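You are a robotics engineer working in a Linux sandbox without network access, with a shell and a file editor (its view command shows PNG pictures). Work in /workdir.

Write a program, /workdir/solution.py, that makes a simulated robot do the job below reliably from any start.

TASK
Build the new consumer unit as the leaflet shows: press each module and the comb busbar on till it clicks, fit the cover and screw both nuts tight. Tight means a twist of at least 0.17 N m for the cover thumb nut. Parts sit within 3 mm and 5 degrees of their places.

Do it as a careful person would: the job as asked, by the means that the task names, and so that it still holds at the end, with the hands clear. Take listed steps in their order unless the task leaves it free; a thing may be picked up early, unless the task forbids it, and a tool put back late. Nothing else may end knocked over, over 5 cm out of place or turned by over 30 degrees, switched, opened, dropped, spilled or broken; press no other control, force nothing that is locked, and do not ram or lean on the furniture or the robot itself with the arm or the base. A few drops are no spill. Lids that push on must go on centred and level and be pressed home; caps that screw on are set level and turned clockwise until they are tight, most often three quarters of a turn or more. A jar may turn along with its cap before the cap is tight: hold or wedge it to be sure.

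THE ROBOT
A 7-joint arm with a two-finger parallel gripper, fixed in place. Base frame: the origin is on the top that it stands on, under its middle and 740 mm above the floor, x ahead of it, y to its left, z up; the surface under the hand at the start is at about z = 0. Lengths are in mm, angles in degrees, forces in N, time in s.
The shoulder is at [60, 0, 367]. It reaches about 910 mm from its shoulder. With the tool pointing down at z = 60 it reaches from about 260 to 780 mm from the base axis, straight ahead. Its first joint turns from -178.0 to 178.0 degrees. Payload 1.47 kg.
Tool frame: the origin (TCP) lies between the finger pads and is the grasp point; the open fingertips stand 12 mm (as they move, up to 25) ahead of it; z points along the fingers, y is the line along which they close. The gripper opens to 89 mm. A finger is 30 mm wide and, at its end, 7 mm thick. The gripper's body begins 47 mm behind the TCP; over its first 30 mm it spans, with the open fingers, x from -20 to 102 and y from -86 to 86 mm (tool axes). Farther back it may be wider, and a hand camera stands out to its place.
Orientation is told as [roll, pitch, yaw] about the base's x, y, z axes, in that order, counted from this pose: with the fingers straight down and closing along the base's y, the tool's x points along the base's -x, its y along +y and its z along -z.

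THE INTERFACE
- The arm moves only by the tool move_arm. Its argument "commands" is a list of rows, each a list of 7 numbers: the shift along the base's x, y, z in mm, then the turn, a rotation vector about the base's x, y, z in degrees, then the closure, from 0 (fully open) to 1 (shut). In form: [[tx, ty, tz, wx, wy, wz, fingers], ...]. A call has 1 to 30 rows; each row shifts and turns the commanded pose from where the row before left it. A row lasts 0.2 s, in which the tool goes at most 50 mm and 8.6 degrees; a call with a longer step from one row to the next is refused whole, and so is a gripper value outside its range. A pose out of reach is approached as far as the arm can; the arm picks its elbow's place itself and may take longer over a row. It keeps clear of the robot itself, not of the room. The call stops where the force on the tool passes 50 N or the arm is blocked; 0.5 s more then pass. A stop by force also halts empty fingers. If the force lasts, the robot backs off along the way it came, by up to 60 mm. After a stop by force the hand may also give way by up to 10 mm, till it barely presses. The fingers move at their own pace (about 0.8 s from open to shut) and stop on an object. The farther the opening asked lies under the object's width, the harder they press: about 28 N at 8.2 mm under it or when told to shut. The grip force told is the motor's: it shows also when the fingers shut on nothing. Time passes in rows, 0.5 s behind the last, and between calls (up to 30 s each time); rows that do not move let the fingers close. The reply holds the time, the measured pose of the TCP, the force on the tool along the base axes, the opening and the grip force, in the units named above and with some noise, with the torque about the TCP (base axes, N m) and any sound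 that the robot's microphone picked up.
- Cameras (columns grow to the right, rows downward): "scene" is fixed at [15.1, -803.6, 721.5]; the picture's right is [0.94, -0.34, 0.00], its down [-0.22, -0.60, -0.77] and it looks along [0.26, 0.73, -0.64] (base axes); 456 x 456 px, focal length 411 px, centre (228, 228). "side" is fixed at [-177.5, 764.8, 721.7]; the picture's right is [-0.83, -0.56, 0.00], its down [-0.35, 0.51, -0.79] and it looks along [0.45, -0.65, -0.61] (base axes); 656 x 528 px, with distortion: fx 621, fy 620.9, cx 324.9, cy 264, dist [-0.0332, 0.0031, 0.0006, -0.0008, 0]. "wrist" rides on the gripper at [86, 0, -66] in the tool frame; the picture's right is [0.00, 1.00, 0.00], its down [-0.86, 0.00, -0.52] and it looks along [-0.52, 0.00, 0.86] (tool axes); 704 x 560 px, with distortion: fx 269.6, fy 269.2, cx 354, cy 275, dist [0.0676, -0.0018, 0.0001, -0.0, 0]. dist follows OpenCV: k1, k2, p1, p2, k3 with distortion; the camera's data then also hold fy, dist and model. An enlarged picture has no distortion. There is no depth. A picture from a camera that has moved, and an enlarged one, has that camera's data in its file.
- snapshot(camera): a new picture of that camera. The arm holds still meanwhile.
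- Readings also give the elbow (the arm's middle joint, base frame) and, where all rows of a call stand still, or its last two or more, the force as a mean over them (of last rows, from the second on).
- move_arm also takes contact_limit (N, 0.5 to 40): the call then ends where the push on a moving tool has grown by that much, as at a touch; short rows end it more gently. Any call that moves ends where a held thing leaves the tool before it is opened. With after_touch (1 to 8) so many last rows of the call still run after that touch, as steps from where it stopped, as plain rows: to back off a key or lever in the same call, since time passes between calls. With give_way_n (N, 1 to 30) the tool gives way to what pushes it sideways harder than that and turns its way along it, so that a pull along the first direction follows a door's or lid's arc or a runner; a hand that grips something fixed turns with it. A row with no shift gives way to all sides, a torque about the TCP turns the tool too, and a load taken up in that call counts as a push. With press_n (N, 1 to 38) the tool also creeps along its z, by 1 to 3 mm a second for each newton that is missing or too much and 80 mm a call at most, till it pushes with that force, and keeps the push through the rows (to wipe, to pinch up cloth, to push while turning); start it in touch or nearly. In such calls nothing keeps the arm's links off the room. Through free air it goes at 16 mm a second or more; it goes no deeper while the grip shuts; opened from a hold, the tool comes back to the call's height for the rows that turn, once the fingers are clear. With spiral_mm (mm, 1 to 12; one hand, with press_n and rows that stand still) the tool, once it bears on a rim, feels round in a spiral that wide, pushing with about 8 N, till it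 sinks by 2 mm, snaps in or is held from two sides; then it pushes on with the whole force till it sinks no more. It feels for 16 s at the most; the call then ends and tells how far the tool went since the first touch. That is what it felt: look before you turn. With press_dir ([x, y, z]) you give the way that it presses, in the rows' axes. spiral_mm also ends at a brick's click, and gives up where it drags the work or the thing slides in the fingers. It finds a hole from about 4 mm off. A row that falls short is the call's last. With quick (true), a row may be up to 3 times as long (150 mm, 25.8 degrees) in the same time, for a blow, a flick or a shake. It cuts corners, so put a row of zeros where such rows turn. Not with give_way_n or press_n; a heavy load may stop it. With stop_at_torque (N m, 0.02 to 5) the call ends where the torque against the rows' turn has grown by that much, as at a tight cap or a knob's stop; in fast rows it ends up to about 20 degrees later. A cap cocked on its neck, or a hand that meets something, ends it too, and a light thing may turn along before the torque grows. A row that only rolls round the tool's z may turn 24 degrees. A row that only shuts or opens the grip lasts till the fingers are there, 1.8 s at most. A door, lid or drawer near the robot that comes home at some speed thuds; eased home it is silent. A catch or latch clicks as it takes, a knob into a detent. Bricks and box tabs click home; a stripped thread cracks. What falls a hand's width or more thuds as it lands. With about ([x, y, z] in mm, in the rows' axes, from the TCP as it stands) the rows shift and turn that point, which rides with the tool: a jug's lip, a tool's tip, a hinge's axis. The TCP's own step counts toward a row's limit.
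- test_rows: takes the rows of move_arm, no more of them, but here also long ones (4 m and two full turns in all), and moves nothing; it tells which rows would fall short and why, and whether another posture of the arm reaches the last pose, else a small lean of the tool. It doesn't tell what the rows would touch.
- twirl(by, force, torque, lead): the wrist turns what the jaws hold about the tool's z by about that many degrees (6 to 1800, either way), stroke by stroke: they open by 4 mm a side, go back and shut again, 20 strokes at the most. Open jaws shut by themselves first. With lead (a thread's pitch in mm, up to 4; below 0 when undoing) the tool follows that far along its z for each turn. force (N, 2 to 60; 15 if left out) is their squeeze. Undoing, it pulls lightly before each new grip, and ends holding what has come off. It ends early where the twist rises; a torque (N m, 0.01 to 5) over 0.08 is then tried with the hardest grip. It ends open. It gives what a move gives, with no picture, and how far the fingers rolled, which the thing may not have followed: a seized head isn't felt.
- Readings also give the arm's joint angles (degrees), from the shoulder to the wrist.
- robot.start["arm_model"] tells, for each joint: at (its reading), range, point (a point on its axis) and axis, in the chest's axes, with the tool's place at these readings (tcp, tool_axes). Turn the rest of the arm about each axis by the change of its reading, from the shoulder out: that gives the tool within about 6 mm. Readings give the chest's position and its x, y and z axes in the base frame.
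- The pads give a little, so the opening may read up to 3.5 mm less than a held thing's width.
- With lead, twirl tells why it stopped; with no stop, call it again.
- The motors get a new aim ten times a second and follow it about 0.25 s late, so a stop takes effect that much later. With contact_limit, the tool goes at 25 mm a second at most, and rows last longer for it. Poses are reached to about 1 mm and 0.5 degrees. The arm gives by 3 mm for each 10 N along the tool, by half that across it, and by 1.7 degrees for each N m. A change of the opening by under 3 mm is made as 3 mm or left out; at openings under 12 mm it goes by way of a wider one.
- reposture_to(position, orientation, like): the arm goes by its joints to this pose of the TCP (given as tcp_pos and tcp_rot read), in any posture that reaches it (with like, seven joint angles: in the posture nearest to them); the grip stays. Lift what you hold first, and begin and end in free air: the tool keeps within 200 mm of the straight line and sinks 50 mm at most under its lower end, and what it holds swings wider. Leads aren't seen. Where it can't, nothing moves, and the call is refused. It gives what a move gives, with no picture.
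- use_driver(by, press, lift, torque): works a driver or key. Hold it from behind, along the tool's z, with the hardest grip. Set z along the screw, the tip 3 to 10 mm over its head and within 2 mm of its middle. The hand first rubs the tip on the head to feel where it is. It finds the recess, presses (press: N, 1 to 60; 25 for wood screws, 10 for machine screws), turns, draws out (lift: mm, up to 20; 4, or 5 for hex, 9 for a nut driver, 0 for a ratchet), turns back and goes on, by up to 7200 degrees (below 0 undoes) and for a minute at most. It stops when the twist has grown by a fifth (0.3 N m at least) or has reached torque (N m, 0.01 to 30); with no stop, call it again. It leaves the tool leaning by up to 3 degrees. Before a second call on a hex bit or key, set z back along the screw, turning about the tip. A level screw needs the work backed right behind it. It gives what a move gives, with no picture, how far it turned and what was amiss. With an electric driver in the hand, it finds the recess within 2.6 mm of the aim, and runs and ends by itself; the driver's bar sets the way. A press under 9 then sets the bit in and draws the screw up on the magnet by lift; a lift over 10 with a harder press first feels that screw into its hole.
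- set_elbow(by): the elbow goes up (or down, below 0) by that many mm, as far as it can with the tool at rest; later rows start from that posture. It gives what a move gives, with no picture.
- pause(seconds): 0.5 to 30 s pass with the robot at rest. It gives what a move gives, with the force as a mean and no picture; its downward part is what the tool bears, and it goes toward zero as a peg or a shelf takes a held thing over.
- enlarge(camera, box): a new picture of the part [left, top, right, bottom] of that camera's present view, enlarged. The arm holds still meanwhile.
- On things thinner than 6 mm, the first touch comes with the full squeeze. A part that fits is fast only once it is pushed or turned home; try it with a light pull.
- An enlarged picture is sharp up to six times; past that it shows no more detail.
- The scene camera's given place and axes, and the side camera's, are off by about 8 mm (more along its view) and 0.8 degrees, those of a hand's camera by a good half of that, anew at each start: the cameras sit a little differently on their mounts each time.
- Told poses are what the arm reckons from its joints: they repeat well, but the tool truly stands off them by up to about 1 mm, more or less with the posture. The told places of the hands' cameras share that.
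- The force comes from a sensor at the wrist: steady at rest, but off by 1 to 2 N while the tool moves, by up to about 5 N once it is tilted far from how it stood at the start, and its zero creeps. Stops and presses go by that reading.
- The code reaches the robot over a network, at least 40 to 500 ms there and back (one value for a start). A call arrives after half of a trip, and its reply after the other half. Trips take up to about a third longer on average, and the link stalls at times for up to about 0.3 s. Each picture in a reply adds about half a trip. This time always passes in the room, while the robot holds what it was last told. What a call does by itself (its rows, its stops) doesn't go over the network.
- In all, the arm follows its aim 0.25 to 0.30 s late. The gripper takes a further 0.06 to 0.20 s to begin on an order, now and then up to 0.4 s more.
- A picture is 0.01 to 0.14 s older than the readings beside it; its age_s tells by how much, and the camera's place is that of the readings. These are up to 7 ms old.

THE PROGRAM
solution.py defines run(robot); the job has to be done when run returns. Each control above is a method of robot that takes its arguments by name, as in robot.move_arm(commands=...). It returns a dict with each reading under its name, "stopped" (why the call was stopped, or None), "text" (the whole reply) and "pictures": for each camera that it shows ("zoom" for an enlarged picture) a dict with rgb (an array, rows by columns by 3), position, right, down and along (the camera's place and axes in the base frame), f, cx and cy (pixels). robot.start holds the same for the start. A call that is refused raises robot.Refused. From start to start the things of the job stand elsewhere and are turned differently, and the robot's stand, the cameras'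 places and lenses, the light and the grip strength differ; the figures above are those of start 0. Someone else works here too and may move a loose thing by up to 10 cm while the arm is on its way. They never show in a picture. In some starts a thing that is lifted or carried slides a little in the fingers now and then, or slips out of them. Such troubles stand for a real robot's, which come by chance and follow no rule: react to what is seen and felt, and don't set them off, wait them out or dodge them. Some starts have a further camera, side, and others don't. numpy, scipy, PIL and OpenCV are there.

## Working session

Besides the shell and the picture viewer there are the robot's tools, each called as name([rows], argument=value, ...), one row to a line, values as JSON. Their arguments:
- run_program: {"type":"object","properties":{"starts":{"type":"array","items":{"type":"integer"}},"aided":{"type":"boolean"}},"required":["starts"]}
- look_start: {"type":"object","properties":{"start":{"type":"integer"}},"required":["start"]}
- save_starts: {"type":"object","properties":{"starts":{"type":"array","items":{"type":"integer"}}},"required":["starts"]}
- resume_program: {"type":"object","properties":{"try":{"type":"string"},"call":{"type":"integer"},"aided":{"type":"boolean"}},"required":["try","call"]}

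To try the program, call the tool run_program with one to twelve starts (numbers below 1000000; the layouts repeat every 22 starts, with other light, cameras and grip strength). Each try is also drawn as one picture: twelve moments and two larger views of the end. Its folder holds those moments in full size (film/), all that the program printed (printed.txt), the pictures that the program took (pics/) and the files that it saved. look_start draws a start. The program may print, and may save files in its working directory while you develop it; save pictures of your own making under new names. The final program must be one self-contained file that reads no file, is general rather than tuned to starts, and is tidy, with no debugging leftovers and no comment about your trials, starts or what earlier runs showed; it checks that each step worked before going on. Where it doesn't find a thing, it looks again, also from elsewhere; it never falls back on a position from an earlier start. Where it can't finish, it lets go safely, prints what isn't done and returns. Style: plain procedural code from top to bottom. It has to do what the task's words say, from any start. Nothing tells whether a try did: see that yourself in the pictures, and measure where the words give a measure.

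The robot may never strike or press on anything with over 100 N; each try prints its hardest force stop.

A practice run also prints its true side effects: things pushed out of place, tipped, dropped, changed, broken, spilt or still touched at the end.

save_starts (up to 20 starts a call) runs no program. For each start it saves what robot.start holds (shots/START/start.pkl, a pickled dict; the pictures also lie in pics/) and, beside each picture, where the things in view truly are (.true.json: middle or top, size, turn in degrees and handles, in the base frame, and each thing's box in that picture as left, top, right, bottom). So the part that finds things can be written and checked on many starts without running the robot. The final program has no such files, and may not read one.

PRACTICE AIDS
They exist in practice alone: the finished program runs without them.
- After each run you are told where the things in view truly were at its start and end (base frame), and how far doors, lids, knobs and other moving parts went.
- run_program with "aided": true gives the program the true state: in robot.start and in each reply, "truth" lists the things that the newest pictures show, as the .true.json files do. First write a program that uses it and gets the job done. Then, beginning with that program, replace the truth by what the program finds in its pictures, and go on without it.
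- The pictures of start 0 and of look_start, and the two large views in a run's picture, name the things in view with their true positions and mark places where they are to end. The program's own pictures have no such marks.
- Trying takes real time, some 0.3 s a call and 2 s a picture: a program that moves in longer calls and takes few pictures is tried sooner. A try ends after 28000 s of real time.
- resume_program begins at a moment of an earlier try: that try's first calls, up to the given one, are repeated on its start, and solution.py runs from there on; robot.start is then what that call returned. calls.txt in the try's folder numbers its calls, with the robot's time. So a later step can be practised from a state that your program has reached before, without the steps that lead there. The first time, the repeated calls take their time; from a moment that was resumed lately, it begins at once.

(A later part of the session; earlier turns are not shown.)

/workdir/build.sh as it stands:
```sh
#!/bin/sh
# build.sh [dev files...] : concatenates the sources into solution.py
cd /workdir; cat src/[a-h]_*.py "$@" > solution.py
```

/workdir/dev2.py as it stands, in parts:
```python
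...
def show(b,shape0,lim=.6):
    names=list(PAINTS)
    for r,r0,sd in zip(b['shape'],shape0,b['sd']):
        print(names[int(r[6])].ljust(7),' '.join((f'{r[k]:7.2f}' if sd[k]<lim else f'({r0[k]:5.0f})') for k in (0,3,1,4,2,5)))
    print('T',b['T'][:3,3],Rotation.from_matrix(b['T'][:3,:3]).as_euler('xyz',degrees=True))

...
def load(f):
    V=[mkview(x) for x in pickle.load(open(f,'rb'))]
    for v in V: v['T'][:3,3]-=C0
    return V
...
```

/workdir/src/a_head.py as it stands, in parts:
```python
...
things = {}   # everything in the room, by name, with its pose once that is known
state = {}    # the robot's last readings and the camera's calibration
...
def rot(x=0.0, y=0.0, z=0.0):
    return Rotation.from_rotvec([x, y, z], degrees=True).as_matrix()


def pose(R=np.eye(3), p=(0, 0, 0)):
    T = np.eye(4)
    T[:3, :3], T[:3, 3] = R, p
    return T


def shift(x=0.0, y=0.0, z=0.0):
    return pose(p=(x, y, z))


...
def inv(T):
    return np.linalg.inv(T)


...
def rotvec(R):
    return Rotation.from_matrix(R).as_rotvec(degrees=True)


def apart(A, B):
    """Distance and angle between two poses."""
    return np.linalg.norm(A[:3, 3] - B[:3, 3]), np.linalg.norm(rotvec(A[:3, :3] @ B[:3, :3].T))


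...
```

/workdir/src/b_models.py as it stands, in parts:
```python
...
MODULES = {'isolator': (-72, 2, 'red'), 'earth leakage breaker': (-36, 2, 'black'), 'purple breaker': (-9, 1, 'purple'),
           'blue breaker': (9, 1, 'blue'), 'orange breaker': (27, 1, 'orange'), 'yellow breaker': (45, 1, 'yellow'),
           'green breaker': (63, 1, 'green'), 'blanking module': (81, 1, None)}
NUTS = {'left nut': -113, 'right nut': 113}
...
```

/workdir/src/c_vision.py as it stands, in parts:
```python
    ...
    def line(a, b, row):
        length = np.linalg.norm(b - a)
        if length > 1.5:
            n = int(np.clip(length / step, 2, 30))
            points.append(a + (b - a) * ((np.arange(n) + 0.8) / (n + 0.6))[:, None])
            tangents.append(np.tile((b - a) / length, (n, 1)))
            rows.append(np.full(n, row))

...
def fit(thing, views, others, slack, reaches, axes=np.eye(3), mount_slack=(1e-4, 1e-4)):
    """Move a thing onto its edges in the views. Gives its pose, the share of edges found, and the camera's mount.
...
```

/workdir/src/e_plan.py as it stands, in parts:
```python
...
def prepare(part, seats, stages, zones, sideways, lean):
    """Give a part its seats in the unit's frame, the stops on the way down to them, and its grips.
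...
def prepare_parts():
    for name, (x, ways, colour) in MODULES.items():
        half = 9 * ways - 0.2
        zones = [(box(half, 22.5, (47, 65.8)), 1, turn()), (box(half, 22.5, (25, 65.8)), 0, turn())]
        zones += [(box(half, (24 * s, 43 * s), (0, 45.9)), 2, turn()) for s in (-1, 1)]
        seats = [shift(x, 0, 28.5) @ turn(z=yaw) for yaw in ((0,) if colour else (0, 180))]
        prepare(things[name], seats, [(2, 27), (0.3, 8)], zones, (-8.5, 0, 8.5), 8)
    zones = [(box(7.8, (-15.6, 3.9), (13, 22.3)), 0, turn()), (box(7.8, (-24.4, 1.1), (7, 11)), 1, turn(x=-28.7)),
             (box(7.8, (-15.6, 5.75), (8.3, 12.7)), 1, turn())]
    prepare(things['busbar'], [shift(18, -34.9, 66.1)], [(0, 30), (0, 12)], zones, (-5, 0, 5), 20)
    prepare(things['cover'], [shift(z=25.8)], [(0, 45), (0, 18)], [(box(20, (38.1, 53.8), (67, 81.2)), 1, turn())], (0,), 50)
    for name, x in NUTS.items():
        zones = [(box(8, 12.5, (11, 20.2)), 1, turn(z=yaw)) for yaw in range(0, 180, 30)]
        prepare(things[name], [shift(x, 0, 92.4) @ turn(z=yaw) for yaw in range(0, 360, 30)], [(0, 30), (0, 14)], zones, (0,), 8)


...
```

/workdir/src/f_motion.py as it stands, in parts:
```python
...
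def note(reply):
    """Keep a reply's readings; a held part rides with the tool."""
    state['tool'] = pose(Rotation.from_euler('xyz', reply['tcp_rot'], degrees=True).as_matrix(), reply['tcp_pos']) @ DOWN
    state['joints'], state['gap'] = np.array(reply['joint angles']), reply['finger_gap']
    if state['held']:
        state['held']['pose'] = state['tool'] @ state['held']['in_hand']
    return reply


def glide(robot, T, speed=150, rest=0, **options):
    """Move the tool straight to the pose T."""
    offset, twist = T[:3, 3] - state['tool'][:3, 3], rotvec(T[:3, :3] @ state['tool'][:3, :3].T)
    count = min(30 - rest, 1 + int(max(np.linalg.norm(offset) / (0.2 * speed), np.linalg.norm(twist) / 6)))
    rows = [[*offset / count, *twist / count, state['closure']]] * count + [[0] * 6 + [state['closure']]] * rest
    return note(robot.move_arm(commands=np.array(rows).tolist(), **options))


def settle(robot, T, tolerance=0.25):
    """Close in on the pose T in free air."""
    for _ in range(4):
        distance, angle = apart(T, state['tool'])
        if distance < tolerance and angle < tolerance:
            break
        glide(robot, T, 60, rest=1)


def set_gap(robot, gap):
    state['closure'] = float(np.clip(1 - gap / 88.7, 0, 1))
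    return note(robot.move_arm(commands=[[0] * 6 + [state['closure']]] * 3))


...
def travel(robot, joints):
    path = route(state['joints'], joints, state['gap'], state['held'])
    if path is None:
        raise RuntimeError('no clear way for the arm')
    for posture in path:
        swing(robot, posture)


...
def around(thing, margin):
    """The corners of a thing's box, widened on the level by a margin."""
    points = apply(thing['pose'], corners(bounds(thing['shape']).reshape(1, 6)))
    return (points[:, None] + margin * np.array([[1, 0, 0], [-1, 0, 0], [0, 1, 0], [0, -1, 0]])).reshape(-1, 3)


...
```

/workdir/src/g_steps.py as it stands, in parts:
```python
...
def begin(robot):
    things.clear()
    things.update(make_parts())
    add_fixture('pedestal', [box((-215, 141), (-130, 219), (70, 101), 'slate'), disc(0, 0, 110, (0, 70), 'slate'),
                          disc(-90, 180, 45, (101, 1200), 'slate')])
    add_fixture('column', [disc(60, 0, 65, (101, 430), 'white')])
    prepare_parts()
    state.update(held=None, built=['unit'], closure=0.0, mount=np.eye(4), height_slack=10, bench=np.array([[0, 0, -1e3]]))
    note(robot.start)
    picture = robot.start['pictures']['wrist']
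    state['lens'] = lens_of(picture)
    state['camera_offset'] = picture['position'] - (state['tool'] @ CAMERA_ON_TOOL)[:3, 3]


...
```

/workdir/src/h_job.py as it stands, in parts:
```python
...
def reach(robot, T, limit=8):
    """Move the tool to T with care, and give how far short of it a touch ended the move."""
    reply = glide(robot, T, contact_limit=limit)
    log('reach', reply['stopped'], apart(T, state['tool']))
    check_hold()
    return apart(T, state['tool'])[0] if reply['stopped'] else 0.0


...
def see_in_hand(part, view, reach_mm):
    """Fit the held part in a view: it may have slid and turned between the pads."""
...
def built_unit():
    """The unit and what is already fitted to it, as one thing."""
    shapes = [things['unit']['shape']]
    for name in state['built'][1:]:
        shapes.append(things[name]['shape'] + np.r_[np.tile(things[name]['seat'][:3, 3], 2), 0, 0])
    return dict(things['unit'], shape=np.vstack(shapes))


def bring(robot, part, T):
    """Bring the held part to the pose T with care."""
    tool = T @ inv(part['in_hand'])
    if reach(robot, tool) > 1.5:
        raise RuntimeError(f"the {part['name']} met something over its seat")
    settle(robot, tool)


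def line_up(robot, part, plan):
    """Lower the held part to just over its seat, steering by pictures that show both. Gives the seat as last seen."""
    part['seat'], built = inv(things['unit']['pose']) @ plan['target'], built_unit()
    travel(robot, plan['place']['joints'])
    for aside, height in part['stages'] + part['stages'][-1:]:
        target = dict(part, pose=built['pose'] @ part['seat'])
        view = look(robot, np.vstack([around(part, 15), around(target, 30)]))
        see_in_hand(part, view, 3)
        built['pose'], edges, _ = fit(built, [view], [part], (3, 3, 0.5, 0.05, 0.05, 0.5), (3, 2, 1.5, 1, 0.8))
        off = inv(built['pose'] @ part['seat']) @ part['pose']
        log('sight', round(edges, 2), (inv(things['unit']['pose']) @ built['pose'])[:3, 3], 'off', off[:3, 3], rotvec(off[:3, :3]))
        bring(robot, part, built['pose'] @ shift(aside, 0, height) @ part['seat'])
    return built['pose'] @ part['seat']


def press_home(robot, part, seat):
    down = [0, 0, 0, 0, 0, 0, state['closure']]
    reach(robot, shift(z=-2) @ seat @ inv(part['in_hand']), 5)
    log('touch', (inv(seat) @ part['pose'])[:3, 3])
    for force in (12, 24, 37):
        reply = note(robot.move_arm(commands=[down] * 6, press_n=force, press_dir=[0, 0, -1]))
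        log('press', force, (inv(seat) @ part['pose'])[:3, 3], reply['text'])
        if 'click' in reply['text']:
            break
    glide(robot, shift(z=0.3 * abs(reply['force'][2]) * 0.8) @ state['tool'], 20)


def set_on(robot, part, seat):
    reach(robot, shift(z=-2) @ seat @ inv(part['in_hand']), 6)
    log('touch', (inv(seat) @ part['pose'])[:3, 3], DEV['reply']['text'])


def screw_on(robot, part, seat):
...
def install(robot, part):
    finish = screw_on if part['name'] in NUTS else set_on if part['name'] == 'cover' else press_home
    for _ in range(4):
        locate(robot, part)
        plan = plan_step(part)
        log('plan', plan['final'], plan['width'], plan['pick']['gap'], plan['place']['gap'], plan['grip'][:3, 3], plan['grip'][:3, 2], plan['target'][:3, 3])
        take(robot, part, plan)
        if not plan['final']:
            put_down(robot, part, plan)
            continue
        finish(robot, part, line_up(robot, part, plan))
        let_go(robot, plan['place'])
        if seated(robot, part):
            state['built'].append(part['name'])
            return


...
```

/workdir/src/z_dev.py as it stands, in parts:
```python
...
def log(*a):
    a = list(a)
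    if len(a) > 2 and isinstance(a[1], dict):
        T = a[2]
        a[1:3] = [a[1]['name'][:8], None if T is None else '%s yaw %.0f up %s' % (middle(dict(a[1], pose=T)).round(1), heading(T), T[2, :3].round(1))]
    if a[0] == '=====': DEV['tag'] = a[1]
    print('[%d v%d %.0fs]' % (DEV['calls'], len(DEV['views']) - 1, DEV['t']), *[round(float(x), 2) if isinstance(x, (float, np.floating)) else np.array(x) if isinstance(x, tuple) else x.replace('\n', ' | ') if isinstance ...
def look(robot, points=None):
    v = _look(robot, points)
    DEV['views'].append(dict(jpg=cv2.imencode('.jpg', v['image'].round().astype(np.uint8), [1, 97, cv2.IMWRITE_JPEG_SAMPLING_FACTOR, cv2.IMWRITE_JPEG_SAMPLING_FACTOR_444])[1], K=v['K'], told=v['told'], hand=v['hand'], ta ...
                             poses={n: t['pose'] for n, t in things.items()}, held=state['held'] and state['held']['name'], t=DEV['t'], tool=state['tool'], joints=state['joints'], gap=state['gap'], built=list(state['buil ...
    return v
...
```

```bash
cd /workdir; sed -n '/===== isolator/,/===== blue/p' runs/013_start88/printed.txt | sed 's/| joint angles.*chest axes: [^|]*//; s/time_s.*| force/force/; s/stopped in row \([0-9]*\): the force on the tool changed[^[]*/TOUCH /' | cut -c1-330; grep -E "seated|touch|SOUND" runs/013_start88/printed.txt | cut -c1-200
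```

```text
[30 v13 44s] ===== isolator
[34 v15 79s] find isolator [402.3 190.9  17.7] yaw -92 up [ 1. -0.  0.] 0.72
[34 v15 79s] plan False 45.0 65.0 65.0 [18.29  0.   64.9 ] [-1.  0. -0.] [521.56 197.86  17.8 ]
[37 v16 85s] hover isolator [402.7 190.2  17.1] yaw -177 up [1. 0. 0.] 0.67 [0.96 0.16]
[40 v16 92s] reach None [0.37 0.24]
[41 v16 93s] reach None [0.43 0.39]
[42 v16 94s] grip 44.9 26.4 [-0.7, -0.2, -0.1]
[45 v17 97s] in hand 0.84 [ 0.68 -0.06 -0.9 ] [-0.1   0.18  0.11]
[47 v18 99s] in hand 0.74 [-0.78 -0.05  0.41] [ 0.22 -0.21  0.21]
[48 v18 104s] reach None [0.95 0.37]
[49 v18 105s] reach TOUCH [3.54 0.4 ]
[49 v18 105s] put -0.18
[56 v20 115s] find isolator [541.2 231.1  17.3] yaw 143 up [ 1.  0. -0.] 0.81
[56 v20 115s] plan False 45.0 65.0 65.0 [13.32  0.   73.91] [-0.87  0.   -0.5 ] [539.9 230.    0. ]
[59 v21 123s] hover isolator [540.9 230.6  17.2] yaw -139 up [1. 0. 0.] 0.54 [0.6  0.21]
[61 v21 128s] reach None [0.61 0.3 ]
[62 v21 130s] reach None [0.63 0.39]
[64 v21 132s] grip 44.9 24.9 [-0.5, 0.2, -0.1]
[67 v22 135s] in hand 0.84 [ 0.25 -0.02 -0.88] [-0.17  0.52  0.12]
[71 v23 142s] in hand 0.95 [-0.23 -0.02  0.12] [ 0.14 -0.84 -0.32]
[74 v23 148s] reach None [0.78 0.27]
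[75 v23 150s] reach TOUCH [4.26 0.34]
[75 v23 150s] put 0.19
[82 v25 159s] find isolator [540.7 230.8  37.6] yaw 90 up [-0. -0.  1.] 0.73
[82 v25 159s] plan True 45.0 65.0 65.0 [ 0.    0.   72.19] [ 0.  0. -1.] [310.79  72.93  28.48]
[85 v26 165s] hover isolator [540.6 231.   37. ] yaw 90 up [-0. -0.  1.] 0.8 [0.66 0.15]
[90 v26 174s] reach None [0.23 0.45]
[91 v26 175s] reach None [0.72 0.3 ]
[95 v26 180s] grip 44.9 24.6 [-0.1, 0.1, 0.6]
[98 v27 183s] in hand 0.87 [-0.03 -0.12  0.11] [ 0.37 -0.24  0.16]
[100 v28 187s] in hand 0.96 [-0.19 -0.23 -0.2 ] [ 0.03 -0.35 -0.07]
[100 v28 187s] sight 0.78 [-0.03 -0.54  0.01] off [-1.16  0.64 91.56] [0.25 0.25 0.15]
[101 v28 190s] reach None [0.37 0.43]
[106 v29 194s] in hand 0.94 [-0.24 -0.13  0.22] [-0.02  0.02  0.05]
[106 v29 194s] sight 0.78 [ 0.24 -0.14  0.12] off [ 0.99  0.26 26.42] [0.04 0.03 0.16]
[107 v29 196s] reach None [0.54 0.34]
[112 v30 200s] in hand 0.92 [ 0.02 -0.12 -0.08] [-0.02  0.02 -0.08]
[112 v30 200s] sight 0.8 [ 0.32 -0.24  0.12] off [0.36 0.77 7.79] [0.02 0.01 0.2 ]
[113 v30 201s] reach None [1.  0.3]
[118 v30 206s] reach TOUCH [3.79 0.24]
[118 v30 206s] touch [ 0.   -0.06  1.79]
[119 v30 208s] press 12 [-0.43  0.51  1.69] force: [-2.7, 0.4, 9.4] | mean force: [-2.97, -0.18, 10.24] | torque: [-0.03, 0.17, 0.05] | finger_gap: 44.9 | grip_force: 25.1 
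[120 v30 209s] SOUND ['heard: snap']
[120 v30 209s] press 24 [-0.12  0.13 -0.01] force: [-7.7, -3.1, 22.5] | mean force: [-6.82, -2.5, 21.12] | torque: [-0.08, 0.2, 0.1] | finger_gap: 44.9 | grip_force: 25.3 | heard: snap
[121 v30 211s] press 37 [-0.32  0.16 -1.81] force: [-11.7, -4.6, 36.0] | mean force: [-10.96, -4.16, 33.97] | torque: [-0.04, 0.15, 0.12] | finger_gap: 44.9 | grip_force: 25.7 
[129 v32 222s] seated 0.91 [ 0.28 -0.43  0.45] [-0.01 -0.06  0.05]
[129 v32 222s] ===== earth leakage breaker
[133 v34 229s] find earth le [ 250.9 -318.7   44. ] yaw -92 up [0. 0. 1.] 0.72
[133 v34 229s] plan True 45.0 65.0 65.0 [ 8.5   0.   72.19] [ 0.  0. -1.] [310.78  36.93  28.42]
[136 v35 233s] hover earth le [ 250.8 -318.7   44.5] yaw -92 up [-0.  0.  1.] 0.66 [0.5  0.27]
[139 v35 240s] reach None [0.77 0.12]
[140 v35 241s] reach None [0.95 0.12]
[142 v35 244s] grip 44.9 24.8 [0.3, 0.2, -0.1]
[145 v36 246s] in hand 0.95 [ 0.71 -0.18 -0.36] [-0.03  0.23  0.02]
[147 v37 249s] in hand 0.99 [ 0.36 -0.08 -0.11] [ 0.03 -0.45  0.06]
[147 v37 249s] sight 0.8 [0.56 0.32 0.27] off [-0.41 -0.46 92.49] [ 0.02  0.26 -0.16]
[148 v37 252s] reach None [0.18 0.29]
[153 v38 256s] in hand 0.98 [-0.22 -0.06  0.1 ] [-0.    0.03 -0.03]
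[153 v38 256s] sight 0.86 [ 0.42 -0.15  0.06] off [ 1.48 -0.02 27.58] [0.01 0.03 0.23]
[154 v38 258s] reach None [0.56 0.28]
[159 v39 261s] in hand 0.96 [-0.03  0.09 -0.28] [-0.   -0.02 -0.05]
[159 v39 261s] sight 0.81 [ 0.38 -0.32  0.21] off [-0.08  0.78  8.59] [ 0.02 -0.05  0.35]
[160 v39 262s] reach None [1.04 0.16]
[165 v39 268s] SOUND ['heard: snap']
[165 v39 268s] reach TOUCH [2.61 0.39]
[165 v39 268s] touch [0.06 0.17 0.58]
[166 v39 269s] press 12 [0.06 0.05 0.48] force: [-4.1, -0.4, 12.4] | mean force: [-3.77, -0.1, 10.94] | torque: [0.01, 0.07, 0.02] | finger_gap: 44.9 | grip_force: 25.5 
[167 v39 271s] press 24 [0.06 0.02 0.48] force: [-8.0, -1.1, 23.7] | mean force: [-7.14, -0.76, 21.55] | torque: [-0.14, 0.23, 0.03] | finger_gap: 44.9 | grip_force: 25.1 
[168 v39 273s] press 37 [-0.19  0.18 -1.2 ] force: [-12.1, -3.6, 34.7] | mean force: [-11.46, -3.04, 33.55] | torque: [0.0, 0.14, 0.05] | finger_gap: 44.9 | grip_force: 25.8 
[176 v41 283s] seated 0.92 [ 0.05 -0.31  0.55] [ 0.01 -0.03  0.27]
[176 v41 283s] ===== purple breaker
[180 v43 288s] find purple b [ 254.1 -219.5   44.7] yaw -92 up [-0. -0.  1.] 0.62
[180 v43 288s] plan True 45.0 65.0 65.0 [ 8.5   0.   74.69] [ 0.  0. -1.] [310.78   9.93  28.37]
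[183 v44 293s] hover purple b [ 254.3 -219.6   45. ] yaw -92 up [-0. -0.  1.] 0.63 [0.38 0.26]
[188 v44 301s] reach None [1.26 0.25]
[189 v44 302s] reach None [1.04 0.17]
[193 v44 307s] grip 44.9 24.9 [0.2, 0.2, -0.3]
[196 v45 310s] in hand 0.93 [ 0.15 -0.16  0.3 ] [-0.01  1.12 -0.07]
[198 v46 312s] in hand 0.95 [ 0.1  -0.28 -0.53] [-0.   -0.45  0.06]
[198 v46 312s] sight 0.78 [0.05 0.12 0.27] off [ 0.54 -0.33 91.97] [-0.02 -0.79 -0.16]
[199 v46 315s] reach None [0.45 0.61]
[204 v47 319s] in hand 0.94 [-0.23  0.02  0.  ] [ 0.18 -0.48 -0.09]
[204 v47 319s] sight 0.89 [ 0.29 -0.25  0.42] off [ 1.41  0.81 26.75] [0.57 0.48 0.3 ]
[205 v47 321s] reach None [0.58 0.41]
[210 v48 325s] in hand 0.89 [0.15 0.05 0.09] [-0.26  0.74  0.2 ]
[210 v48 325s] sight 0.88 [ 0.44 -0.15  0.5 ] off [ 0.28 -0.67  8.23] [-0.4  -0.49  0.28]
[211 v48 326s] reach None [0.54 0.26]
[216 v48 331s] SOUND ['heard: snap']
[216 v48 331s] reach TOUCH [2.22 0.27]
[216 v48 331s] touch [-0.38  0.05  0.22]
[217 v48 332s] press 12 [-0.54  0.15  0.15] force: [-3.8, 1.4, 10.3] | mean force: [-4.03, 1.43, 11.28] | torque: [-0.02, 0.05, 0.0] | finger_gap: 44.9 | grip_force: 24.7 
[218 v48 334s] press 24 [-0.8   0.12  0.19] force: [-8.2, 0.8, 23.3] | mean force: [-8.03, 1.16, 22.62] | torque: [0.09, 0.17, 0.03] | finger_gap: 44.9 | grip_force: 24.4 
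[219 v48 336s] press 37 [-0.69  0.4  -4.01] force: [-11.7, 1.5, 36.5] | mean force: [-10.57, 1.28, 32.89] | torque: [0.16, 0.3, 0.09] | finger_gap: 44.9 | grip_force: 24.9 
[227 v50 346s] seated 0.89 [ 0.28 -0.3   0.45] [-0.    0.03 -0.21]
[227 v50 346s] ===== blue breaker
[118 v30 206s] touch [ 0.   -0.06  1.79]
[120 v30 209s] SOUND ['heard: snap']
[129 v32 222s] seated 0.91 [ 0.28 -0.43  0.45] [-0.01 -0.06  0.05]
[165 v39 268s] SOUND ['heard: snap']
[165 v39 268s] touch [0.06 0.17 0.58]
[176 v41 283s] seated 0.92 [ 0.05 -0.31  0.55] [ 0.01 -0.03  0.27]
[216 v48 331s] SOUND ['heard: snap']
[216 v48 331s] touch [-0.38  0.05  0.22]
[227 v50 346s] seated 0.89 [ 0.28 -0.3   0.45] [-0.    0.03 -0.21]
[266 v57 395s] SOUND ['heard: snap']
[266 v57 395s] touch [-0.12 -0.12  0.12]
[277 v59 412s] seated 0.99 [0.15 0.02 0.92] [-0.05 -0.09  0.2 ]
[315 v66 462s] SOUND ['heard: snap']
[315 v66 462s] touch [-0.08  0.03  0.6 ]
[326 v68 478s] seated 0.87 [0.01 0.   0.59] [-0.    0.08 -0.17]
[363 v75 525s] SOUND ['heard: snap']
[363 v75 525s] touch [ 0.09 -0.18  0.4 ]
[374 v77 541s] seated 0.95 [0.32 0.19 0.98] [ 0.05 -0.13 -0.02]
[410 v84 587s] SOUND ['heard: snap']
[410 v84 587s] touch [-0.04 -0.35  0.34]
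[421 v86 604s] seated 0.98 [ 0.17 -0.13  0.94] [-0.05  0.12 -0.26]
```

```bash
cd /workdir
python3 - <<'E'
p='src/h_job.py'; s=open(p).read()
a=s.index("def bring("); b=s.index("def set_on")
s=s[:a]+'''def bring(robot, part, T):
    """Bring the held part to the pose T: sideways first, then straight down with care."""
    tool = T @ inv(part['in_hand'])
    rise = state['tool'][2, 3] - tool[2, 3]
    if rise > 2:
        settle(robot, shift(z=rise) @ tool)
        if reach(robot, tool) > 1.5:
            raise RuntimeError(f"the {part['name']} met something over its seat")
    settle(robot, tool)


def line_up(robot, part, plan):
    """Lower the held part to just over its seat, steering by pictures that show both. Gives the seat as last seen."""
    part['seat'], built = inv(things['unit']['pose']) @ plan['target'], built_unit()
    travel(robot, plan['place']['joints'])
    for aside, height in part['stages'] + part['stages'][-1:]:
        target = dict(part, pose=built['pose'] @ part['seat'])
        view = look(robot, np.vstack([around(part, 15), around(target, 30)]))
        see_in_hand(part, view, 3)
        built['pose'], edges, _ = fit(built, [view], [part], (3, 3, 0.5, 0.05, 0.05, 0.5), (3, 2, 1.5, 1, 0.8))
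        off = inv(built['pose'] @ part['seat']) @ part['pose']
        log('sight', round(edges, 2), (inv(things['unit']['pose']) @ built['pose'])[:3, 3], 'off', off[:3, 3], rotvec(off[:3, :3]))
        bring(robot, part, built['pose'] @ shift(aside, 0, height) @ part['seat'])
    return built['pose'] @ part['seat']


def press(robot, force, rows=6):
    return note(robot.move_arm(commands=[[0] * 6 + [state['closure']]] * rows, press_n=force, press_dir=[0, 0, -1]))


def press_home(robot, part, seat):
    state['heard'] = ''
    reach(robot, shift(z=-2) @ seat @ inv(part['in_hand']), 5)
    log('touch', (inv(seat) @ part['pose'])[:3, 3])
    for force in (14, 26, 38):
        reply = press(robot, force)
        log('press', force, (inv(seat) @ part['pose'])[:3, 3], reply['force'])
        if 'snap' in state['heard']:
            break
    reply = press(robot, 3)
    log('eased', (inv(seat) @ part['pose'])[:3, 3], reply['force'])


'''+s[b:]
s=s.replace("DEV['reply']['text'])","DEV['reply']['force'])")
open(p,'w').write(s)
p='src/f_motion.py'; s=open(p).read()
s=s.replace("    if state['held']:\n        state['held']['pose']","    state['heard'] += ' '.join(line for line in reply['text'].splitlines() if line.startswith('heard'))\n    if state['held']:\n        state['held']['pose']")
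s=s.replace('''    for _ in range(4):
        distance, angle = apart(T, state['tool'])
''','''    for _ in range(6):
        distance, angle = apart(T, state['tool'])
        log('  settle', T[:3, 3] - state['tool'][:3, 3], rotvec(T[:3, :3] @ state['tool'][:3, :3].T))
''')
open(p,'w').write(s)
p='src/g_steps.py'; s=open(p).read()
s=s.replace("state.update(held=None,","state.update(held=None, heard='',")
open(p,'w').write(s)
p='src/e_plan.py'; s=open(p).read()
s=s.replace("shift(x, 0, 28.5)","shift(x, 0, 29.1)").replace("shift(18, -34.9, 66.1)","shift(18, -34.9, 66.7)")
open(p,'w').write(s)
E
cat > src/y_res.py <<'E'


def restore(robot, run_name, index):
    import pickle
    begin(robot)
    o = pickle.load(open(f'/workdir/runs/{run_name}/o.pkl', 'rb')); v = o['views'][index]
    for k in ('white', 'bench', 'camera_offset', 'lens', 'height_slack'): state[k] = o['state'][k]
    state['mount'], state['built'] = v['mount'], list(o['views'][min(index + 1, len(o['views']) - 1)]['built'])
    for n, t in o['things'].items():
        if n not in things: things[n] = t
        things[n]['pose'] = v['poses'].get(n)
        if 'seat' in t: things[n]['seat'] = t['seat']
    state['closure'] = float(np.clip(1 - state['gap'] / 88.7, 0, 1))
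    if v['held']:
        part = things[v['held']]; part.update(in_hand=inv(v['tool']) @ part['pose'], width=part['seating_width']); state['held'] = part
        state['closure'] = 1 - (part['width'] - 10) / 88.7
E
cat > src/y_run.py <<'E'
def run(robot):
    robot.start['pictures'] = {'wrist': dict(f=1, cx=0, cy=0, position=np.zeros(3))}
    restore(robot, '013_start88', 86)
    for name in [*MODULES, 'busbar', 'cover', *NUTS]:
        if name not in state['built']:
            log('=====', name)
            install(robot, things[name])
E
sed -n 415,423p runs/013_start88/calls.txt | cut -c1-150; ./build.sh src/y_res.py src/y_run.py src/z_dev.py
```

```text
415 596.2 s move_arm
416 597.4 s move_arm
417 598.8 s move_arm
418 601.0 s reposture_to
419 601.1 s enlarge
420 603.8 s reposture_to
421 603.8 s enlarge
422 606.2 s reposture_to
423 606.3 s enlarge
```

resume_program(try="013_start88", call=420, aided=true)

```text
start 88: the program ran to its end; ended at 659 s after 42 calls; force stops 0; side effects: cu grey is still touched; picture: runs/014_start88/film.png
truly, at the start (base frame, mm): consumer unit cover middle [438.0, 400.0, 41.0], turned -131.0 degrees; red isolator switch middle [402.0, 190.0, 18.0], turned -21.0 degrees; earth leakage breaker middle [250.0, -319.0, 46.0], turned -92.0 degrees; purple toggle breaker middle [254.0, -220.0, 46.0], turned -92.0 degrees; blue toggle breaker middle [206.0, 234.0, 46.0], turned -71.0 degrees; orange toggle breaker middle [249.0, -373.0, 46.0], turned -92.0 degrees; green toggle breaker middle [252.0, -265.0, 46.0], turned -92.0 degrees; grey blanking module middle [436.0, 5.0, 33.0], turned 175.0 degrees; comb busbar middle [501.0, -359.0, 8.0], turned -179.0 degrees; cover thumb nut middle [278.0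, -487.0, 11.0], turned -137.0 degrees; cover thumb nut middle [154.0, -150.0, 11.0], turned 132.0 degrees; consumer unit leaflet middle [582.0, -90.0, 133.0], turned -91.0 degrees; slotted stand middle [181.0, 306.0, 11.0], turned -71.0 degrees
truly, at the end (base frame, mm): consumer unit cover middle [438.0, 400.0, 41.0], turned -131.0 degrees; red isolator switch middle [310.0, 72.0, 67.0], turned -90.0 degrees; earth leakage breaker middle [310.0, 36.0, 67.0], turned -90.0 degrees; purple toggle breaker middle [310.0, 9.0, 67.0], turned -90.0 degrees; blue toggle breaker middle [310.0, -9.0, 67.0], turned -90.0 degrees; orange toggle breaker middle [310.0, -27.0, 67.0], turned -90.0 degrees; yellow toggle breaker middle [310.0, -45.0, 67.0], turned -90.0 degrees; green toggle breaker middle [310.0, -63.0, 67.0], turned -90.0 degrees; grey blanking module middle [310.0, -82.0, 80.0], turned 90.0 degrees; comb busbar middle [501.0, -359.0, 8.0], turned -179.0 degrees; cover thumb nut middle [278.0, -487.0, 11.0], turned -137.0 degrees; cover thumb nut middle [154.0, -150.0, 11.0], turned 132.0 degrees; grooved block middle [370.0, -250.0, 8.0], turned -90.0 degrees; slotted stand middle [251.0, -296.0, 11.0], turned -92.0 degrees; consumer unit leaflet middle [582.0, -90.0, 133.0], turned -91.0 degrees; slotted stand middle [181.0, 306.0, 11.0], turned -71.0 degrees
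8]
[16 v2 631s] grip 45.2 24.3 [-0.1, 0.6, 0.6]
[19 v3 634s] in hand 0.82 [ 0.14 -0.32  0.57] [0.42 0.77 0.17]
[21 v4 636s] in hand 0.94 [ 0.22 -0.18 -0.64] [ 0.38 -0.4   0.26]
[21 v4 636s] sight 0.77 [0.41 0.25 0.57] off [-0.52  0.1  91.  ] [ 0.75 -0.26 -0.02]
[21 v4 636s]   settle [ 0.93 -2.72  0.  ] [0.26 0.75 0.02]
[22 v4 638s]   settle [-0.47  0.78 -0.6 ] [0.26 0.05 0.01]
[23 v4 639s]   settle [-0.47 -0.52  0.5 ] [-0.04 -0.35 -0.09]
[24 v4 640s]   settle [ 0.63 -0.02 -0.4 ] [-0.04  0.35 -0.08]
[25 v4 641s]   settle [ 0.53 -0.02 -0.3 ] [-0.04 -0.35 -0.09]
[26 v4 642s]   settle [-0.97 -0.12  1.2 ] [-0.03  0.35  0.42]
[28 v4 646s] reach None [1.43 0.28]
[28 v4 646s]   settle [0.93 0.18 1.07] [-0.14  0.25  0.02]
[29 v4 647s]   settle [-0.47  0.58 -0.93] [ 0.26 -0.05  0.01]
[30 v4 648s]   settle [ 0.73 -0.42 -0.23] [-0.14  0.25  0.02]
[31 v4 649s]   settle [-0.17  0.18  0.17] [ 0.26 -0.15  0.01]
[32 v4 650s]   settle [-0.17  0.28  0.27] [-0.44 -0.15  0.01]
[33 v4 651s]   settle [-0.27  0.18 -0.73] [ 0.26 -0.15  0.01]
[35 v5 652s] in hand 0.81 [0.05 0.01 0.02] [-0.17 -0.25 -0.24]
[35 v5 652s] sight 0.92 [0.76 0.06 0.76] off [ 1.07 -0.34 26.24] [-0.03  0.39  0.3 ]
[35 v5 652s]   settle [0.3  1.29 0.  ] [-0.39 -0.03 -0.3 ]
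[36 v5 653s]   settle [-0.5   0.19 -0.1 ] [ 0.31  0.07 -0.3 ]
[37 v5 654s]   settle [-0.   -0.51  0.1 ] [-0.39  0.08  0.2 ]
[38 v5 655s]   settle [-0.3  -0.41  0.2 ] [ 0.01 -0.23 -0.2 ]
[39 v5 656s]   settle [ 0.5   0.19 -0.7 ] [0.41 0.07 0.3 ]
[40 v5 657s]   settle [-0.9   0.29  0.3 ] [-0.39  0.07 -0.2 ]
[42 v5 659s] reach stopped in row 1: the force on the tool changed by as much as was asked; the commanded pose now lies on the row's line, as far along as the tool got [9.29 0.37]
Traceback (most recent call last):
  File "solution.py", line 1326, in run
    _run(Spy(robot))
    ~~~~^^^^^^^^^^^^
  File "solution.py", line 1285, in run
    install(robot, things[name])
    ~~~~~~~^^^^^^^^^^^^^^^^^^^^^
  File "solution.py", line 1245, in install
    finish(robot, part, line_up(robot, part, plan))
                        ~~~~~~~^^^^^^^^^^^^^^^^^^^
  File "solution.py", line 1189, in line_up
    bring(robot, part, built['pose'] @ shift(aside, 0, height) @ part['seat'])
    ~~~~~^^^^^^^^^^^^^^^^^^^^^^^^^^^^^^^^^^^^^^^^^^^^^^^^^^^^^^^^^^^^^^^^^^^^^
  File "solution.py", line 1174, in bring
    raise RuntimeError(f"the {part['name']} met something over its seat")
RuntimeError: the blanking module met something over its seat

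[42 v5 659s] cpu 7.08
```

```bash
cd /workdir; python3 - <<'E'
p='src/f_motion.py'; s=open(p).read()
a=s.index("def settle("); b=s.index("def set_gap")
s=s[:a]+'''def settle(robot, T, tolerance=0.45):
    """Close in on the pose T. The joints move in small jerks, so a small error is only half corrected at a time."""
    for _ in range(4):
        distance, angle = apart(T, state['tool'])
        log('  settle', T[:3, 3] - state['tool'][:3, 3], rotvec(T[:3, :3] @ state['tool'][:3, :3].T))
        if distance < tolerance and angle < tolerance:
            break
        share, now = (1 if max(distance, angle) > 1.5 else 0.5), state['tool']
        step = pose(rot(*share * rotvec(T[:3, :3] @ now[:3, :3].T)) @ now[:3, :3], now[:3, 3] + share * (T - now)[:3, 3])
        glide(robot, step, 60, rest=1)


'''+s[b:]
open(p,'w').write(s)
p='src/e_plan.py'; s=open(p).read()
s=s.replace("prepare(things[name], seats, [(2, 27), (0.3, 8)],","prepare(things[name], seats, [(2, 14), (0, 8)] if colour else [(2, 30), (-0.6, 8)],")
open(p,'w').write(s)
p='src/h_job.py'; s=open(p).read()
s=s.replace('''        if reach(robot, tool) > 1.5:
            raise RuntimeError(f"the {part['name']} met something over its seat")
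''','''        if reach(robot, tool) > 1.5:
            reply = note(robot.move_arm(commands=[[0] * 6 + [state['closure']]] * 3, press_n=8, press_dir=[0, 0, -1], spiral_mm=3))
            log('spiral', reply['text'])
            return
''')
open(p,'w').write(s)
E
./build.sh src/y_res.py src/y_run.py src/z_dev.py; cat > show.sh <<'E'
#!/bin/sh
# show.sh run [from-regex] : compact log
sed -n "/${2:-.}/,\$p" runs/$1*/printed.txt | sed 's/| joint angles.*chest axes: [^|]*//; s/time_s.*| force/force/; s/stopped in row \([0-9]*\): the force on the tool changed[^[]*/TOUCH /; s/  */ /g' | cut -c1-${3:-300}
E
chmod +x show.sh
```

```text
(no output)
```

resume_program(try="013_start88", call=420, aided=true)

```text
start 88: the program ran to its end; ended at 1046 s after 214 calls; force stops 0; side effects: cu nut is still touched; picture: runs/015_start88/film.png
truly, at the start (base frame, mm): consumer unit cover middle [438.0, 400.0, 41.0], turned -131.0 degrees; red isolator switch middle [402.0, 190.0, 18.0], turned -21.0 degrees; earth leakage breaker middle [250.0, -319.0, 46.0], turned -92.0 degrees; purple toggle breaker middle [254.0, -220.0, 46.0], turned -92.0 degrees; blue toggle breaker middle [206.0, 234.0, 46.0], turned -71.0 degrees; orange toggle breaker middle [249.0, -373.0, 46.0], turned -92.0 degrees; green toggle breaker middle [252.0, -265.0, 46.0], turned -92.0 degrees; grey blanking module middle [436.0, 5.0, 33.0], turned 175.0 degrees; comb busbar middle [501.0, -359.0, 8.0], turned -179.0 degrees; cover thumb nut middle [278.0, -487.0, 11.0], turned -137.0 degrees; cover thumb nut middle [154.0, -150.0, 11.0], turned 132.0 degrees; consumer unit leaflet middle [582.0, -90.0, 133.0], turned -91.0 degrees; slotted stand middle [181.0,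 306.0, 11.0], turned -71.0 degrees
truly, at the end (base frame, mm): consumer unit cover middle [309.0, 0.0, 67.0], turned -90.0 degrees; red isolator switch middle [310.0, 72.0, 67.0], turned -90.0 degrees; earth leakage breaker middle [310.0, 36.0, 67.0], turned -90.0 degrees; purple toggle breaker middle [310.0, 9.0, 67.0], turned -90.0 degrees; blue toggle breaker middle [310.0, -9.0, 67.0], turned -90.0 degrees; orange toggle breaker middle [310.0, -27.0, 67.0], turned -90.0 degrees; yellow toggle breaker middle [310.0, -45.0, 67.0], turned -90.0 degrees; green toggle breaker middle [310.0, -63.0, 67.0], turned -90.0 degrees; grey blanking module middle [310.0, -81.0, 62.0], turned 90.0 degrees; comb busbar middle [270.0, -18.0, 79.0], turned -91.0 degrees; cover thumb nut middle [310.0, 113.0, 104.0], turned -30.0 degrees; cover thumb nut middle [154.0, -150.0, 132.0], turned 132.0 degrees; slotted stand middle [251.0, -296.0, 11.0], turned -92.0 degrees; grooved block middle [370.0, -250.0, 8.0], turned -90.0 degrees; consumer unit leaflet middle [582.0, -90.0, 133.0], turned -91.0 degrees
8 -0.25  1.73] time_s: 987.9 | tcp_pos: [309.9, 112.8, 128.8] | tcp_rot: [-0.1, 0.1, 19.0] | force: [-0.2, 0.6, -0.3] | mean force: [-0.49, 0.74, 0.09] | torque: [-0.1, -0.03, 0.01] | finger_gap: 38.1 | grip_force: 0.2 | joint angles: [-10.1, -12.8, 40.1, 167.8, 20.7, 23.4, 171.2] | elbow: [40.8, 38.0, 662.0] | chest position: [-0.0, 0.2, 367.1] | chest axes: [[1.0, 0.0, 0.0], [0.0, 1.0, 0.0], [0.0, 0.0, 1.0]] | fingers rolled: 970.0 | strokes: 6
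[191 v38 1012s] STOP twirl the twist at the wrist rose to the torque asked for
[191 v38 1012s] twirl [0.85 0.65 2.24] time_s: 1011.9 | tcp_pos: [310.0, 113.7, 129.3] | tcp_rot: [0.2, -0.7, 137.2] | force: [0.0, 0.6, -0.2] | mean force: [-0.07, 0.63, -0.13] | torque: [-0.1, 0.0, 0.0] | finger_gap: 37.6 | grip_force: 0.0 | joint angles: [7.4, -10.6, 19.4, 167.9, 10.6, 22.9, 59.5] | elbow: [52.2, 16.9, 663.9] | chest position: [-0.0, 0.2, 367.1] | chest axes: [[1.0, 0.0, 0.0], [0.0, 1.0, 0.0], [0.0, 0.0, 1.0]] | fingers rolled: 121.0 | strokes: 3 | stopped: the twist at the wrist rose to the torque asked for
[198 v40 1020s] seated 0.97 [0.27 0.42 0.67] [-0.18 -0.66  0.  ]
[198 v40 1020s] ===== right nut
[203 v42 1027s] find right nu [ 155.3 -149.9    9.6] yaw -175 up [-0.  0.  1.] 0.67
[203 v42 1027s] plan False 25.0 45.0 45.0 [ 0.    5.15 34.8 ] [-0.   -0.26 -0.97] [  90. -430.    0.]
[206 v43 1033s] hover right nu [ 155.  -149.7    9.2] yaw -175 up [-0.  0.  1.] 0.72 [0.54 0.01]
[206 v43 1033s]   settle [-0.12 -0.17 -0.49] [ 0.07 -0.   -0.1 ]
[207 v43 1038s] reach None [1.34 0.21]
[208 v43 1039s] reach None [0.65 0.31]
[208 v43 1039s]   settle [ 0.48 -0.17 -0.4 ] [-0.03 -0.01  0.3 ]
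[209 v43 1040s]   settle [ 0.78 -0.37 -0.5 ] [ 0.07 -0.    0.3 ]
[210 v43 1041s]   settle [ 0.38 -0.07  0.1 ] [-0.03 -0.01  0.3 ]
[211 v43 1043s] grip 24.8 25.7 [0.2, 0.7, -0.1]
[214 v44 1046s] in hand 0.95 [ 0.1   0.02 -1.75] [ 0.09  0.66 -0.02]
Traceback (most recent call last):
  File "solution.py", line 1330, in run
    _run(Spy(robot))
    ~~~~^^^^^^^^^^^^
  File "solution.py", line 1289, in run
    install(robot, things[name])
    ~~~~~~~^^^^^^^^^^^^^^^^^^^^^
  File "solution.py", line 1247, in install
    put_down(robot, part, plan)
    ~~~~~~~~^^^^^^^^^^^^^^^^^^^
  File "solution.py", line 1149, in put_down
    travel(robot, way['joints'])
    ~~~~~~^^^^^^^^^^^^^^^^^^^^^^
  File "solution.py", line 946, in travel
    raise RuntimeError('no clear way for the arm')
RuntimeError: no clear way for the arm

[214 v44 1046s] cpu 18.43
```

```bash
cd /workdir; ./show.sh 015 . 260 | grep -v "settle\|reach None" | head -90
```

```text
[0 v-1 0s] ===== blanking module
[4 v1 612s] find blanking [436.7 5.4 32. ] yaw -6 up [-0. -0. 1.] 0.59
[4 v1 612s] plan True 45.0 65.0 65.0 [ 8.5 0. 72.19] [ 0. 0. -1.] [310.75 -80.07 28.82]
[7 v2 618s] hover blanking [436.8 5.7 32.7] yaw -5 up [-0. -0. 1.] 0.49 [0.73 0.47]
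[14 v2 630s] grip 44.9 24.2 [-0.2, 0.7, 0.4]
[17 v3 633s] in hand 0.83 [-0.18 -0.12 0.37] [0.05 0.43 0.12]
[19 v4 635s] in hand 0.9 [ 0.31 0.09 -0.32] [-0.31 -0.65 -0.33]
[19 v4 635s] sight 0.81 [0.47 0.17 0.31] off [-0.12 0.26 90.99] [-0.35 -0.05 0.45]
[25 v5 642s] in hand 0.83 [-0.5 0.09 -0.09] [-0.01 -0.21 0.02]
[25 v5 642s] sight 0.93 [0.59 0.01 0.62] off [ 1.1 -0.03 29.82] [-0.06 0.46 0.1 ]
[30 v6 647s] in hand 0.67 [-0.12 0.13 0.33] [ 0.11 0.41 -0.02]
[30 v6 647s] sight 0.92 [ 0.61 -0.05 0.69] off [-0.73 0.27 7.49] [ 0.15 -0.04 0.01]
[35 v6 653s] reach TOUCH [2.25 0.08]
[35 v6 653s] touch [-0.54 0.24 0.21]
[36 v6 655s] press 14 [-0.52 1.09 -1.31] [-2.3, 1.2, 13.4]
[37 v6 656s] press 26 [-0.54 0.09 -2.19] [-8.4, 1.7, 28.5]
[38 v6 658s] press 38 [-0.64 0.24 -3.19] [-10.9, 1.6, 35.5]
[39 v6 660s] eased [-0.59 -0.29 -2.92] [-0.7, 0.7, 3.2]
[46 v8 669s] seated 0.79 [ 0.04 -0.23 0.06] [-0.04 -0.12 -0.27]
[46 v8 669s] ===== busbar
[50 v10 674s] find busbar [ 502.3 -359.3 7.3] yaw -179 up [-0. 0.5 0.9] 0.9
[50 v10 674s] plan False 25.5 45.5 45.5 [ 0. 4.6 32.67] [ 0. -0.48 -0.88] [ 420. -439.7 0.27]
[53 v11 678s] hover busbar [ 501.6 -359.2 7.2] yaw -179 up [-0. 0.5 0.9] 0.89 [0.73 0.07]
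[59 v11 689s] grip 26.4 26.5 [0.0, 0.8, 0.1]
[62 v12 692s] in hand 0.72 [-0.44 0.06 -0.37] [-0.22 0.17 0.44]
[64 v13 693s] in hand 0.78 [ 0.64 -0.18 -0.01] [-0.16 -0.06 0.04]
[70 v13 704s] reach TOUCH [4. 0.29]
[70 v13 704s] put -0.06
[77 v15 712s] find busbar [ 421.3 -430. 7.1] yaw 180 up [-0. 0.5 0.9] 0.84
[77 v15 712s] plan True 15.6 35.6 35.6 [ 0. -3.82 44.53] [ 0. -0.26 -0.97] [275.81 -17.13 66.48]
[80 v16 716s] hover busbar [ 421.2 -430.5 7.5] yaw 180 up [-0. 0.5 0.9] 0.9 [0.66 0.04]
[86 v16 727s] grip 16.0 25.6 [0.0, 0.7, 0.2]
[89 v17 730s] in hand 0.87 [ 0.1 -0.23 -0.49] [-0.17 -0.46 -0.18]
[91 v18 732s] in hand 0.63 [-0.2 0.07 0.47] [ 0.09 -0.68 -0.06]
[91 v18 732s] sight 0.74 [ 0.26 -0.18 0.11] off [-1.65 -1.07 53.73] [-1.22 0.25 0.23]
[100 v19 740s] in hand 0.75 [-0.25 -0.1 -0.19] [-0.06 0.32 0.15]
[100 v19 740s] sight 0.79 [ 0.36 -0.4 0.33] off [ 0.19 0.4 29.66] [ 0.19 -0.34 -0.15]
[106 v20 746s] in hand 0.4 [ 0.66 0.11 -0.41] [0.14 2.56 0.04]
[106 v20 746s] sight 0.79 [ 0.27 -0.16 0.66] off [ 0.43 1.59 12.8 ] [2.65 0.27 0.09]
[111 v20 751s] reach TOUCH [5.13 0.09]
[111 v20 751s] touch [0.27 0.31 3.1 ]
[112 v20 753s] press 14 [0.31 0.97 1.54] [-3.7, 1.0, 11.9]
[113 v20 755s] SOUND ['heard: snap']
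[113 v20 755s] press 26 [ 0.31 -0.06 0.02] [-7.6, 1.1, 25.2]
[114 v20 757s] eased [ 0.21 -0.06 0.02] [-1.0, 0.8, 4.1]
[121 v22 767s] seated 0.7 [-0.01 0.06 0.63] [ 0.89 0.15 -0.53]
[121 v22 767s] ===== cover
[125 v24 774s] find cover [437.8 400.8 41.5] yaw -131 up [-0. 0. 1.] 0.79
[125 v24 774s] plan True 15.7 35.7 23.7 [ 0. 45.95 94.09] [ 0. 0. -1.] [310.78 0.93 25.66]
[128 v25 780s] hover cover [438.2 400.6 41.1] yaw -131 up [-0. 0. 1.] 0.81 [0.62 0.05]
[131 v25 788s] grip 16.0 26.3 [-0.1, 0.8, 0.0]
[134 v26 791s] in hand 0.79 [ 0.57 0.09 -0.75] [-0.03 -0.19 -0.08]
[136 v27 793s] in hand 0.78 [-0.36 0.27 0.3 ] [-0.04 -0.08 0.05]
[136 v27 793s] sight 0.54 [-0.01 0.08 0.28] off [ 0.45 -0.96 95.64] [-0.29 -0.23 0.07]
[143 v28 801s] in hand 0.75 [-0.07 0.07 0.18] [-0.11 0.07 -0.04]
[143 v28 801s] sight 0.57 [0.15 0.13 0.41] off [-0.11 -0.21 44.56] [0.01 0.13 0.08]
[149 v29 808s] in hand 0.84 [-0.24 -0.07 0.05] [-0.04 -0.03 -0.09]
[149 v29 808s] sight 0.56 [ 0.41 -0.17 0.45] off [-0.15 0.46 18.14] [-0.04 0.1 -0.46]
[154 v29 813s] touch [-0.22 -0.54 0.03] [0.1, 0.4, 2.4]
[161 v31 822s] seated 0.87 [-0.12 -0.79 0.14] [ 0.03 0.13 -0.01]
[161 v31 822s] ===== left nut
[166 v33 831s] find left nut [ 279.1 -487.6 9.6] yaw -15 up [-0. 0. 1.] 0.79
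[166 v33 831s] plan True 25.0 45.0 45.0 [ 0. 0. 35.48] [ 0. 0. -1.] [310.71 113.82 92.44]
[169 v34 835s] hover left nut [ 278.6 -487.3 9.2] yaw -15 up [-0. 0. 1.] 0.77 [0.69 0.02]
[173 v34 844s] grip 24.8 26.6 [0.2, 0.6, -0.2]
[176 v35 847s] in hand 0.97 [-0.44 -0.3 -0.32] [-0.02 0.05 0.01]
[179 v36 852s] in hand 0.96 [ 0.29 -0.04 -0.55] [-0.01 0.72 -0. ]
[179 v36 852s] sight 0.87 [ 0.23 -0.63 0.2 ] off [ 0.28 -1.61 45.68] [-0.15 -0.84 -0.09]
[184 v37 857s] in hand 0.93 [0.08 0.04 0.06] [0.01 0.04 0. ]
[184 v37 857s] sight 0.82 [ 0.41 -0.79 0.17] off [-0.05 0.14 29.86] [0.15 0.22 0.02]
[187 v38 860s] in hand 0.97 [-0.36 -0.11 0.15] [-0. -0.2 0. ]
[187 v38 860s] sight 0.82 [ 0.56 -0.8 -0.06] off [-0.25 0.23 13.84] [-0.06 0.12 0.12]
[188 v38 862s] reach TOUCH [8.86 0.17]
[188 v38 862s] touch [-0.26 -0.51 6.84] [0.2, 0.6, 0.3]
[189 v38 925s] twirl [ 0.66 -0.39 3.43] force: [0.0, 0.6, -0.1] | mean force: [-0.02, 0.63, -0.09] | torque: [-0.1, 0.0, 0.0] | finger_gap: 38.1 | grip_force: 0.1 | fingers rolled: 1080.0 | strokes: 7
[190 v38 988s] twirl [-0.38 -0.25 1.73] force: [-0.2, 0.6, -0.3] | mean force: [-0.49, 0.74, 0.09] | torque: [-0.1, -0.03, 0.01] | finger_gap: 38.1 | grip_force: 0.2 | fingers rolled: 970.0 | strokes: 6
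[191 v38 1012s] STOP twirl the twist at the wrist rose to the torque asked for
[191 v38 1012s] twirl [0.85 0.65 2.24] force: [0.0, 0.6, -0.2] | mean force: [-0.07, 0.63, -0.13] | torque: [-0.1, 0.0, 0.0] | finger_gap: 37.6 | grip_force: 0.0 | fingers rolled: 121.0 | strokes: 3 | stopped: the twist at the wrist rose to the torque asked fo
[198 v40 1020s] seated 0.97 [0.27 0.42 0.67] [-0.18 -0.66 0. ]
[198 v40 1020s] ===== right nut
[203 v42 1027s] find right nu [ 155.3 -149.9 9.6] yaw -175 up [-0. 0. 1.] 0.67
[203 v42 1027s] plan False 25.0 45.0 45.0 [ 0. 5.15 34.8 ] [-0. -0.26 -0.97] [ 90. -430. 0.]
[206 v43 1033s] hover right nu [ 155. -149.7 9.2] yaw -175 up [-0. 0. 1.] 0.72 [0.54 0.01]
[211 v43 1043s] grip 24.8 25.7 [0.2, 0.7, -0.1]
[214 v44 1046s] in hand 0.95 [ 0.1 0.02 -1.75] [ 0.09 0.66 -0.02]
Traceback (most recent call last):
 File "solution.py", line 1330, in run
 _run(Spy(robot))
 ~~~~^^^^^^^^^^^^
 File "solution.py", line 1289, in run
```

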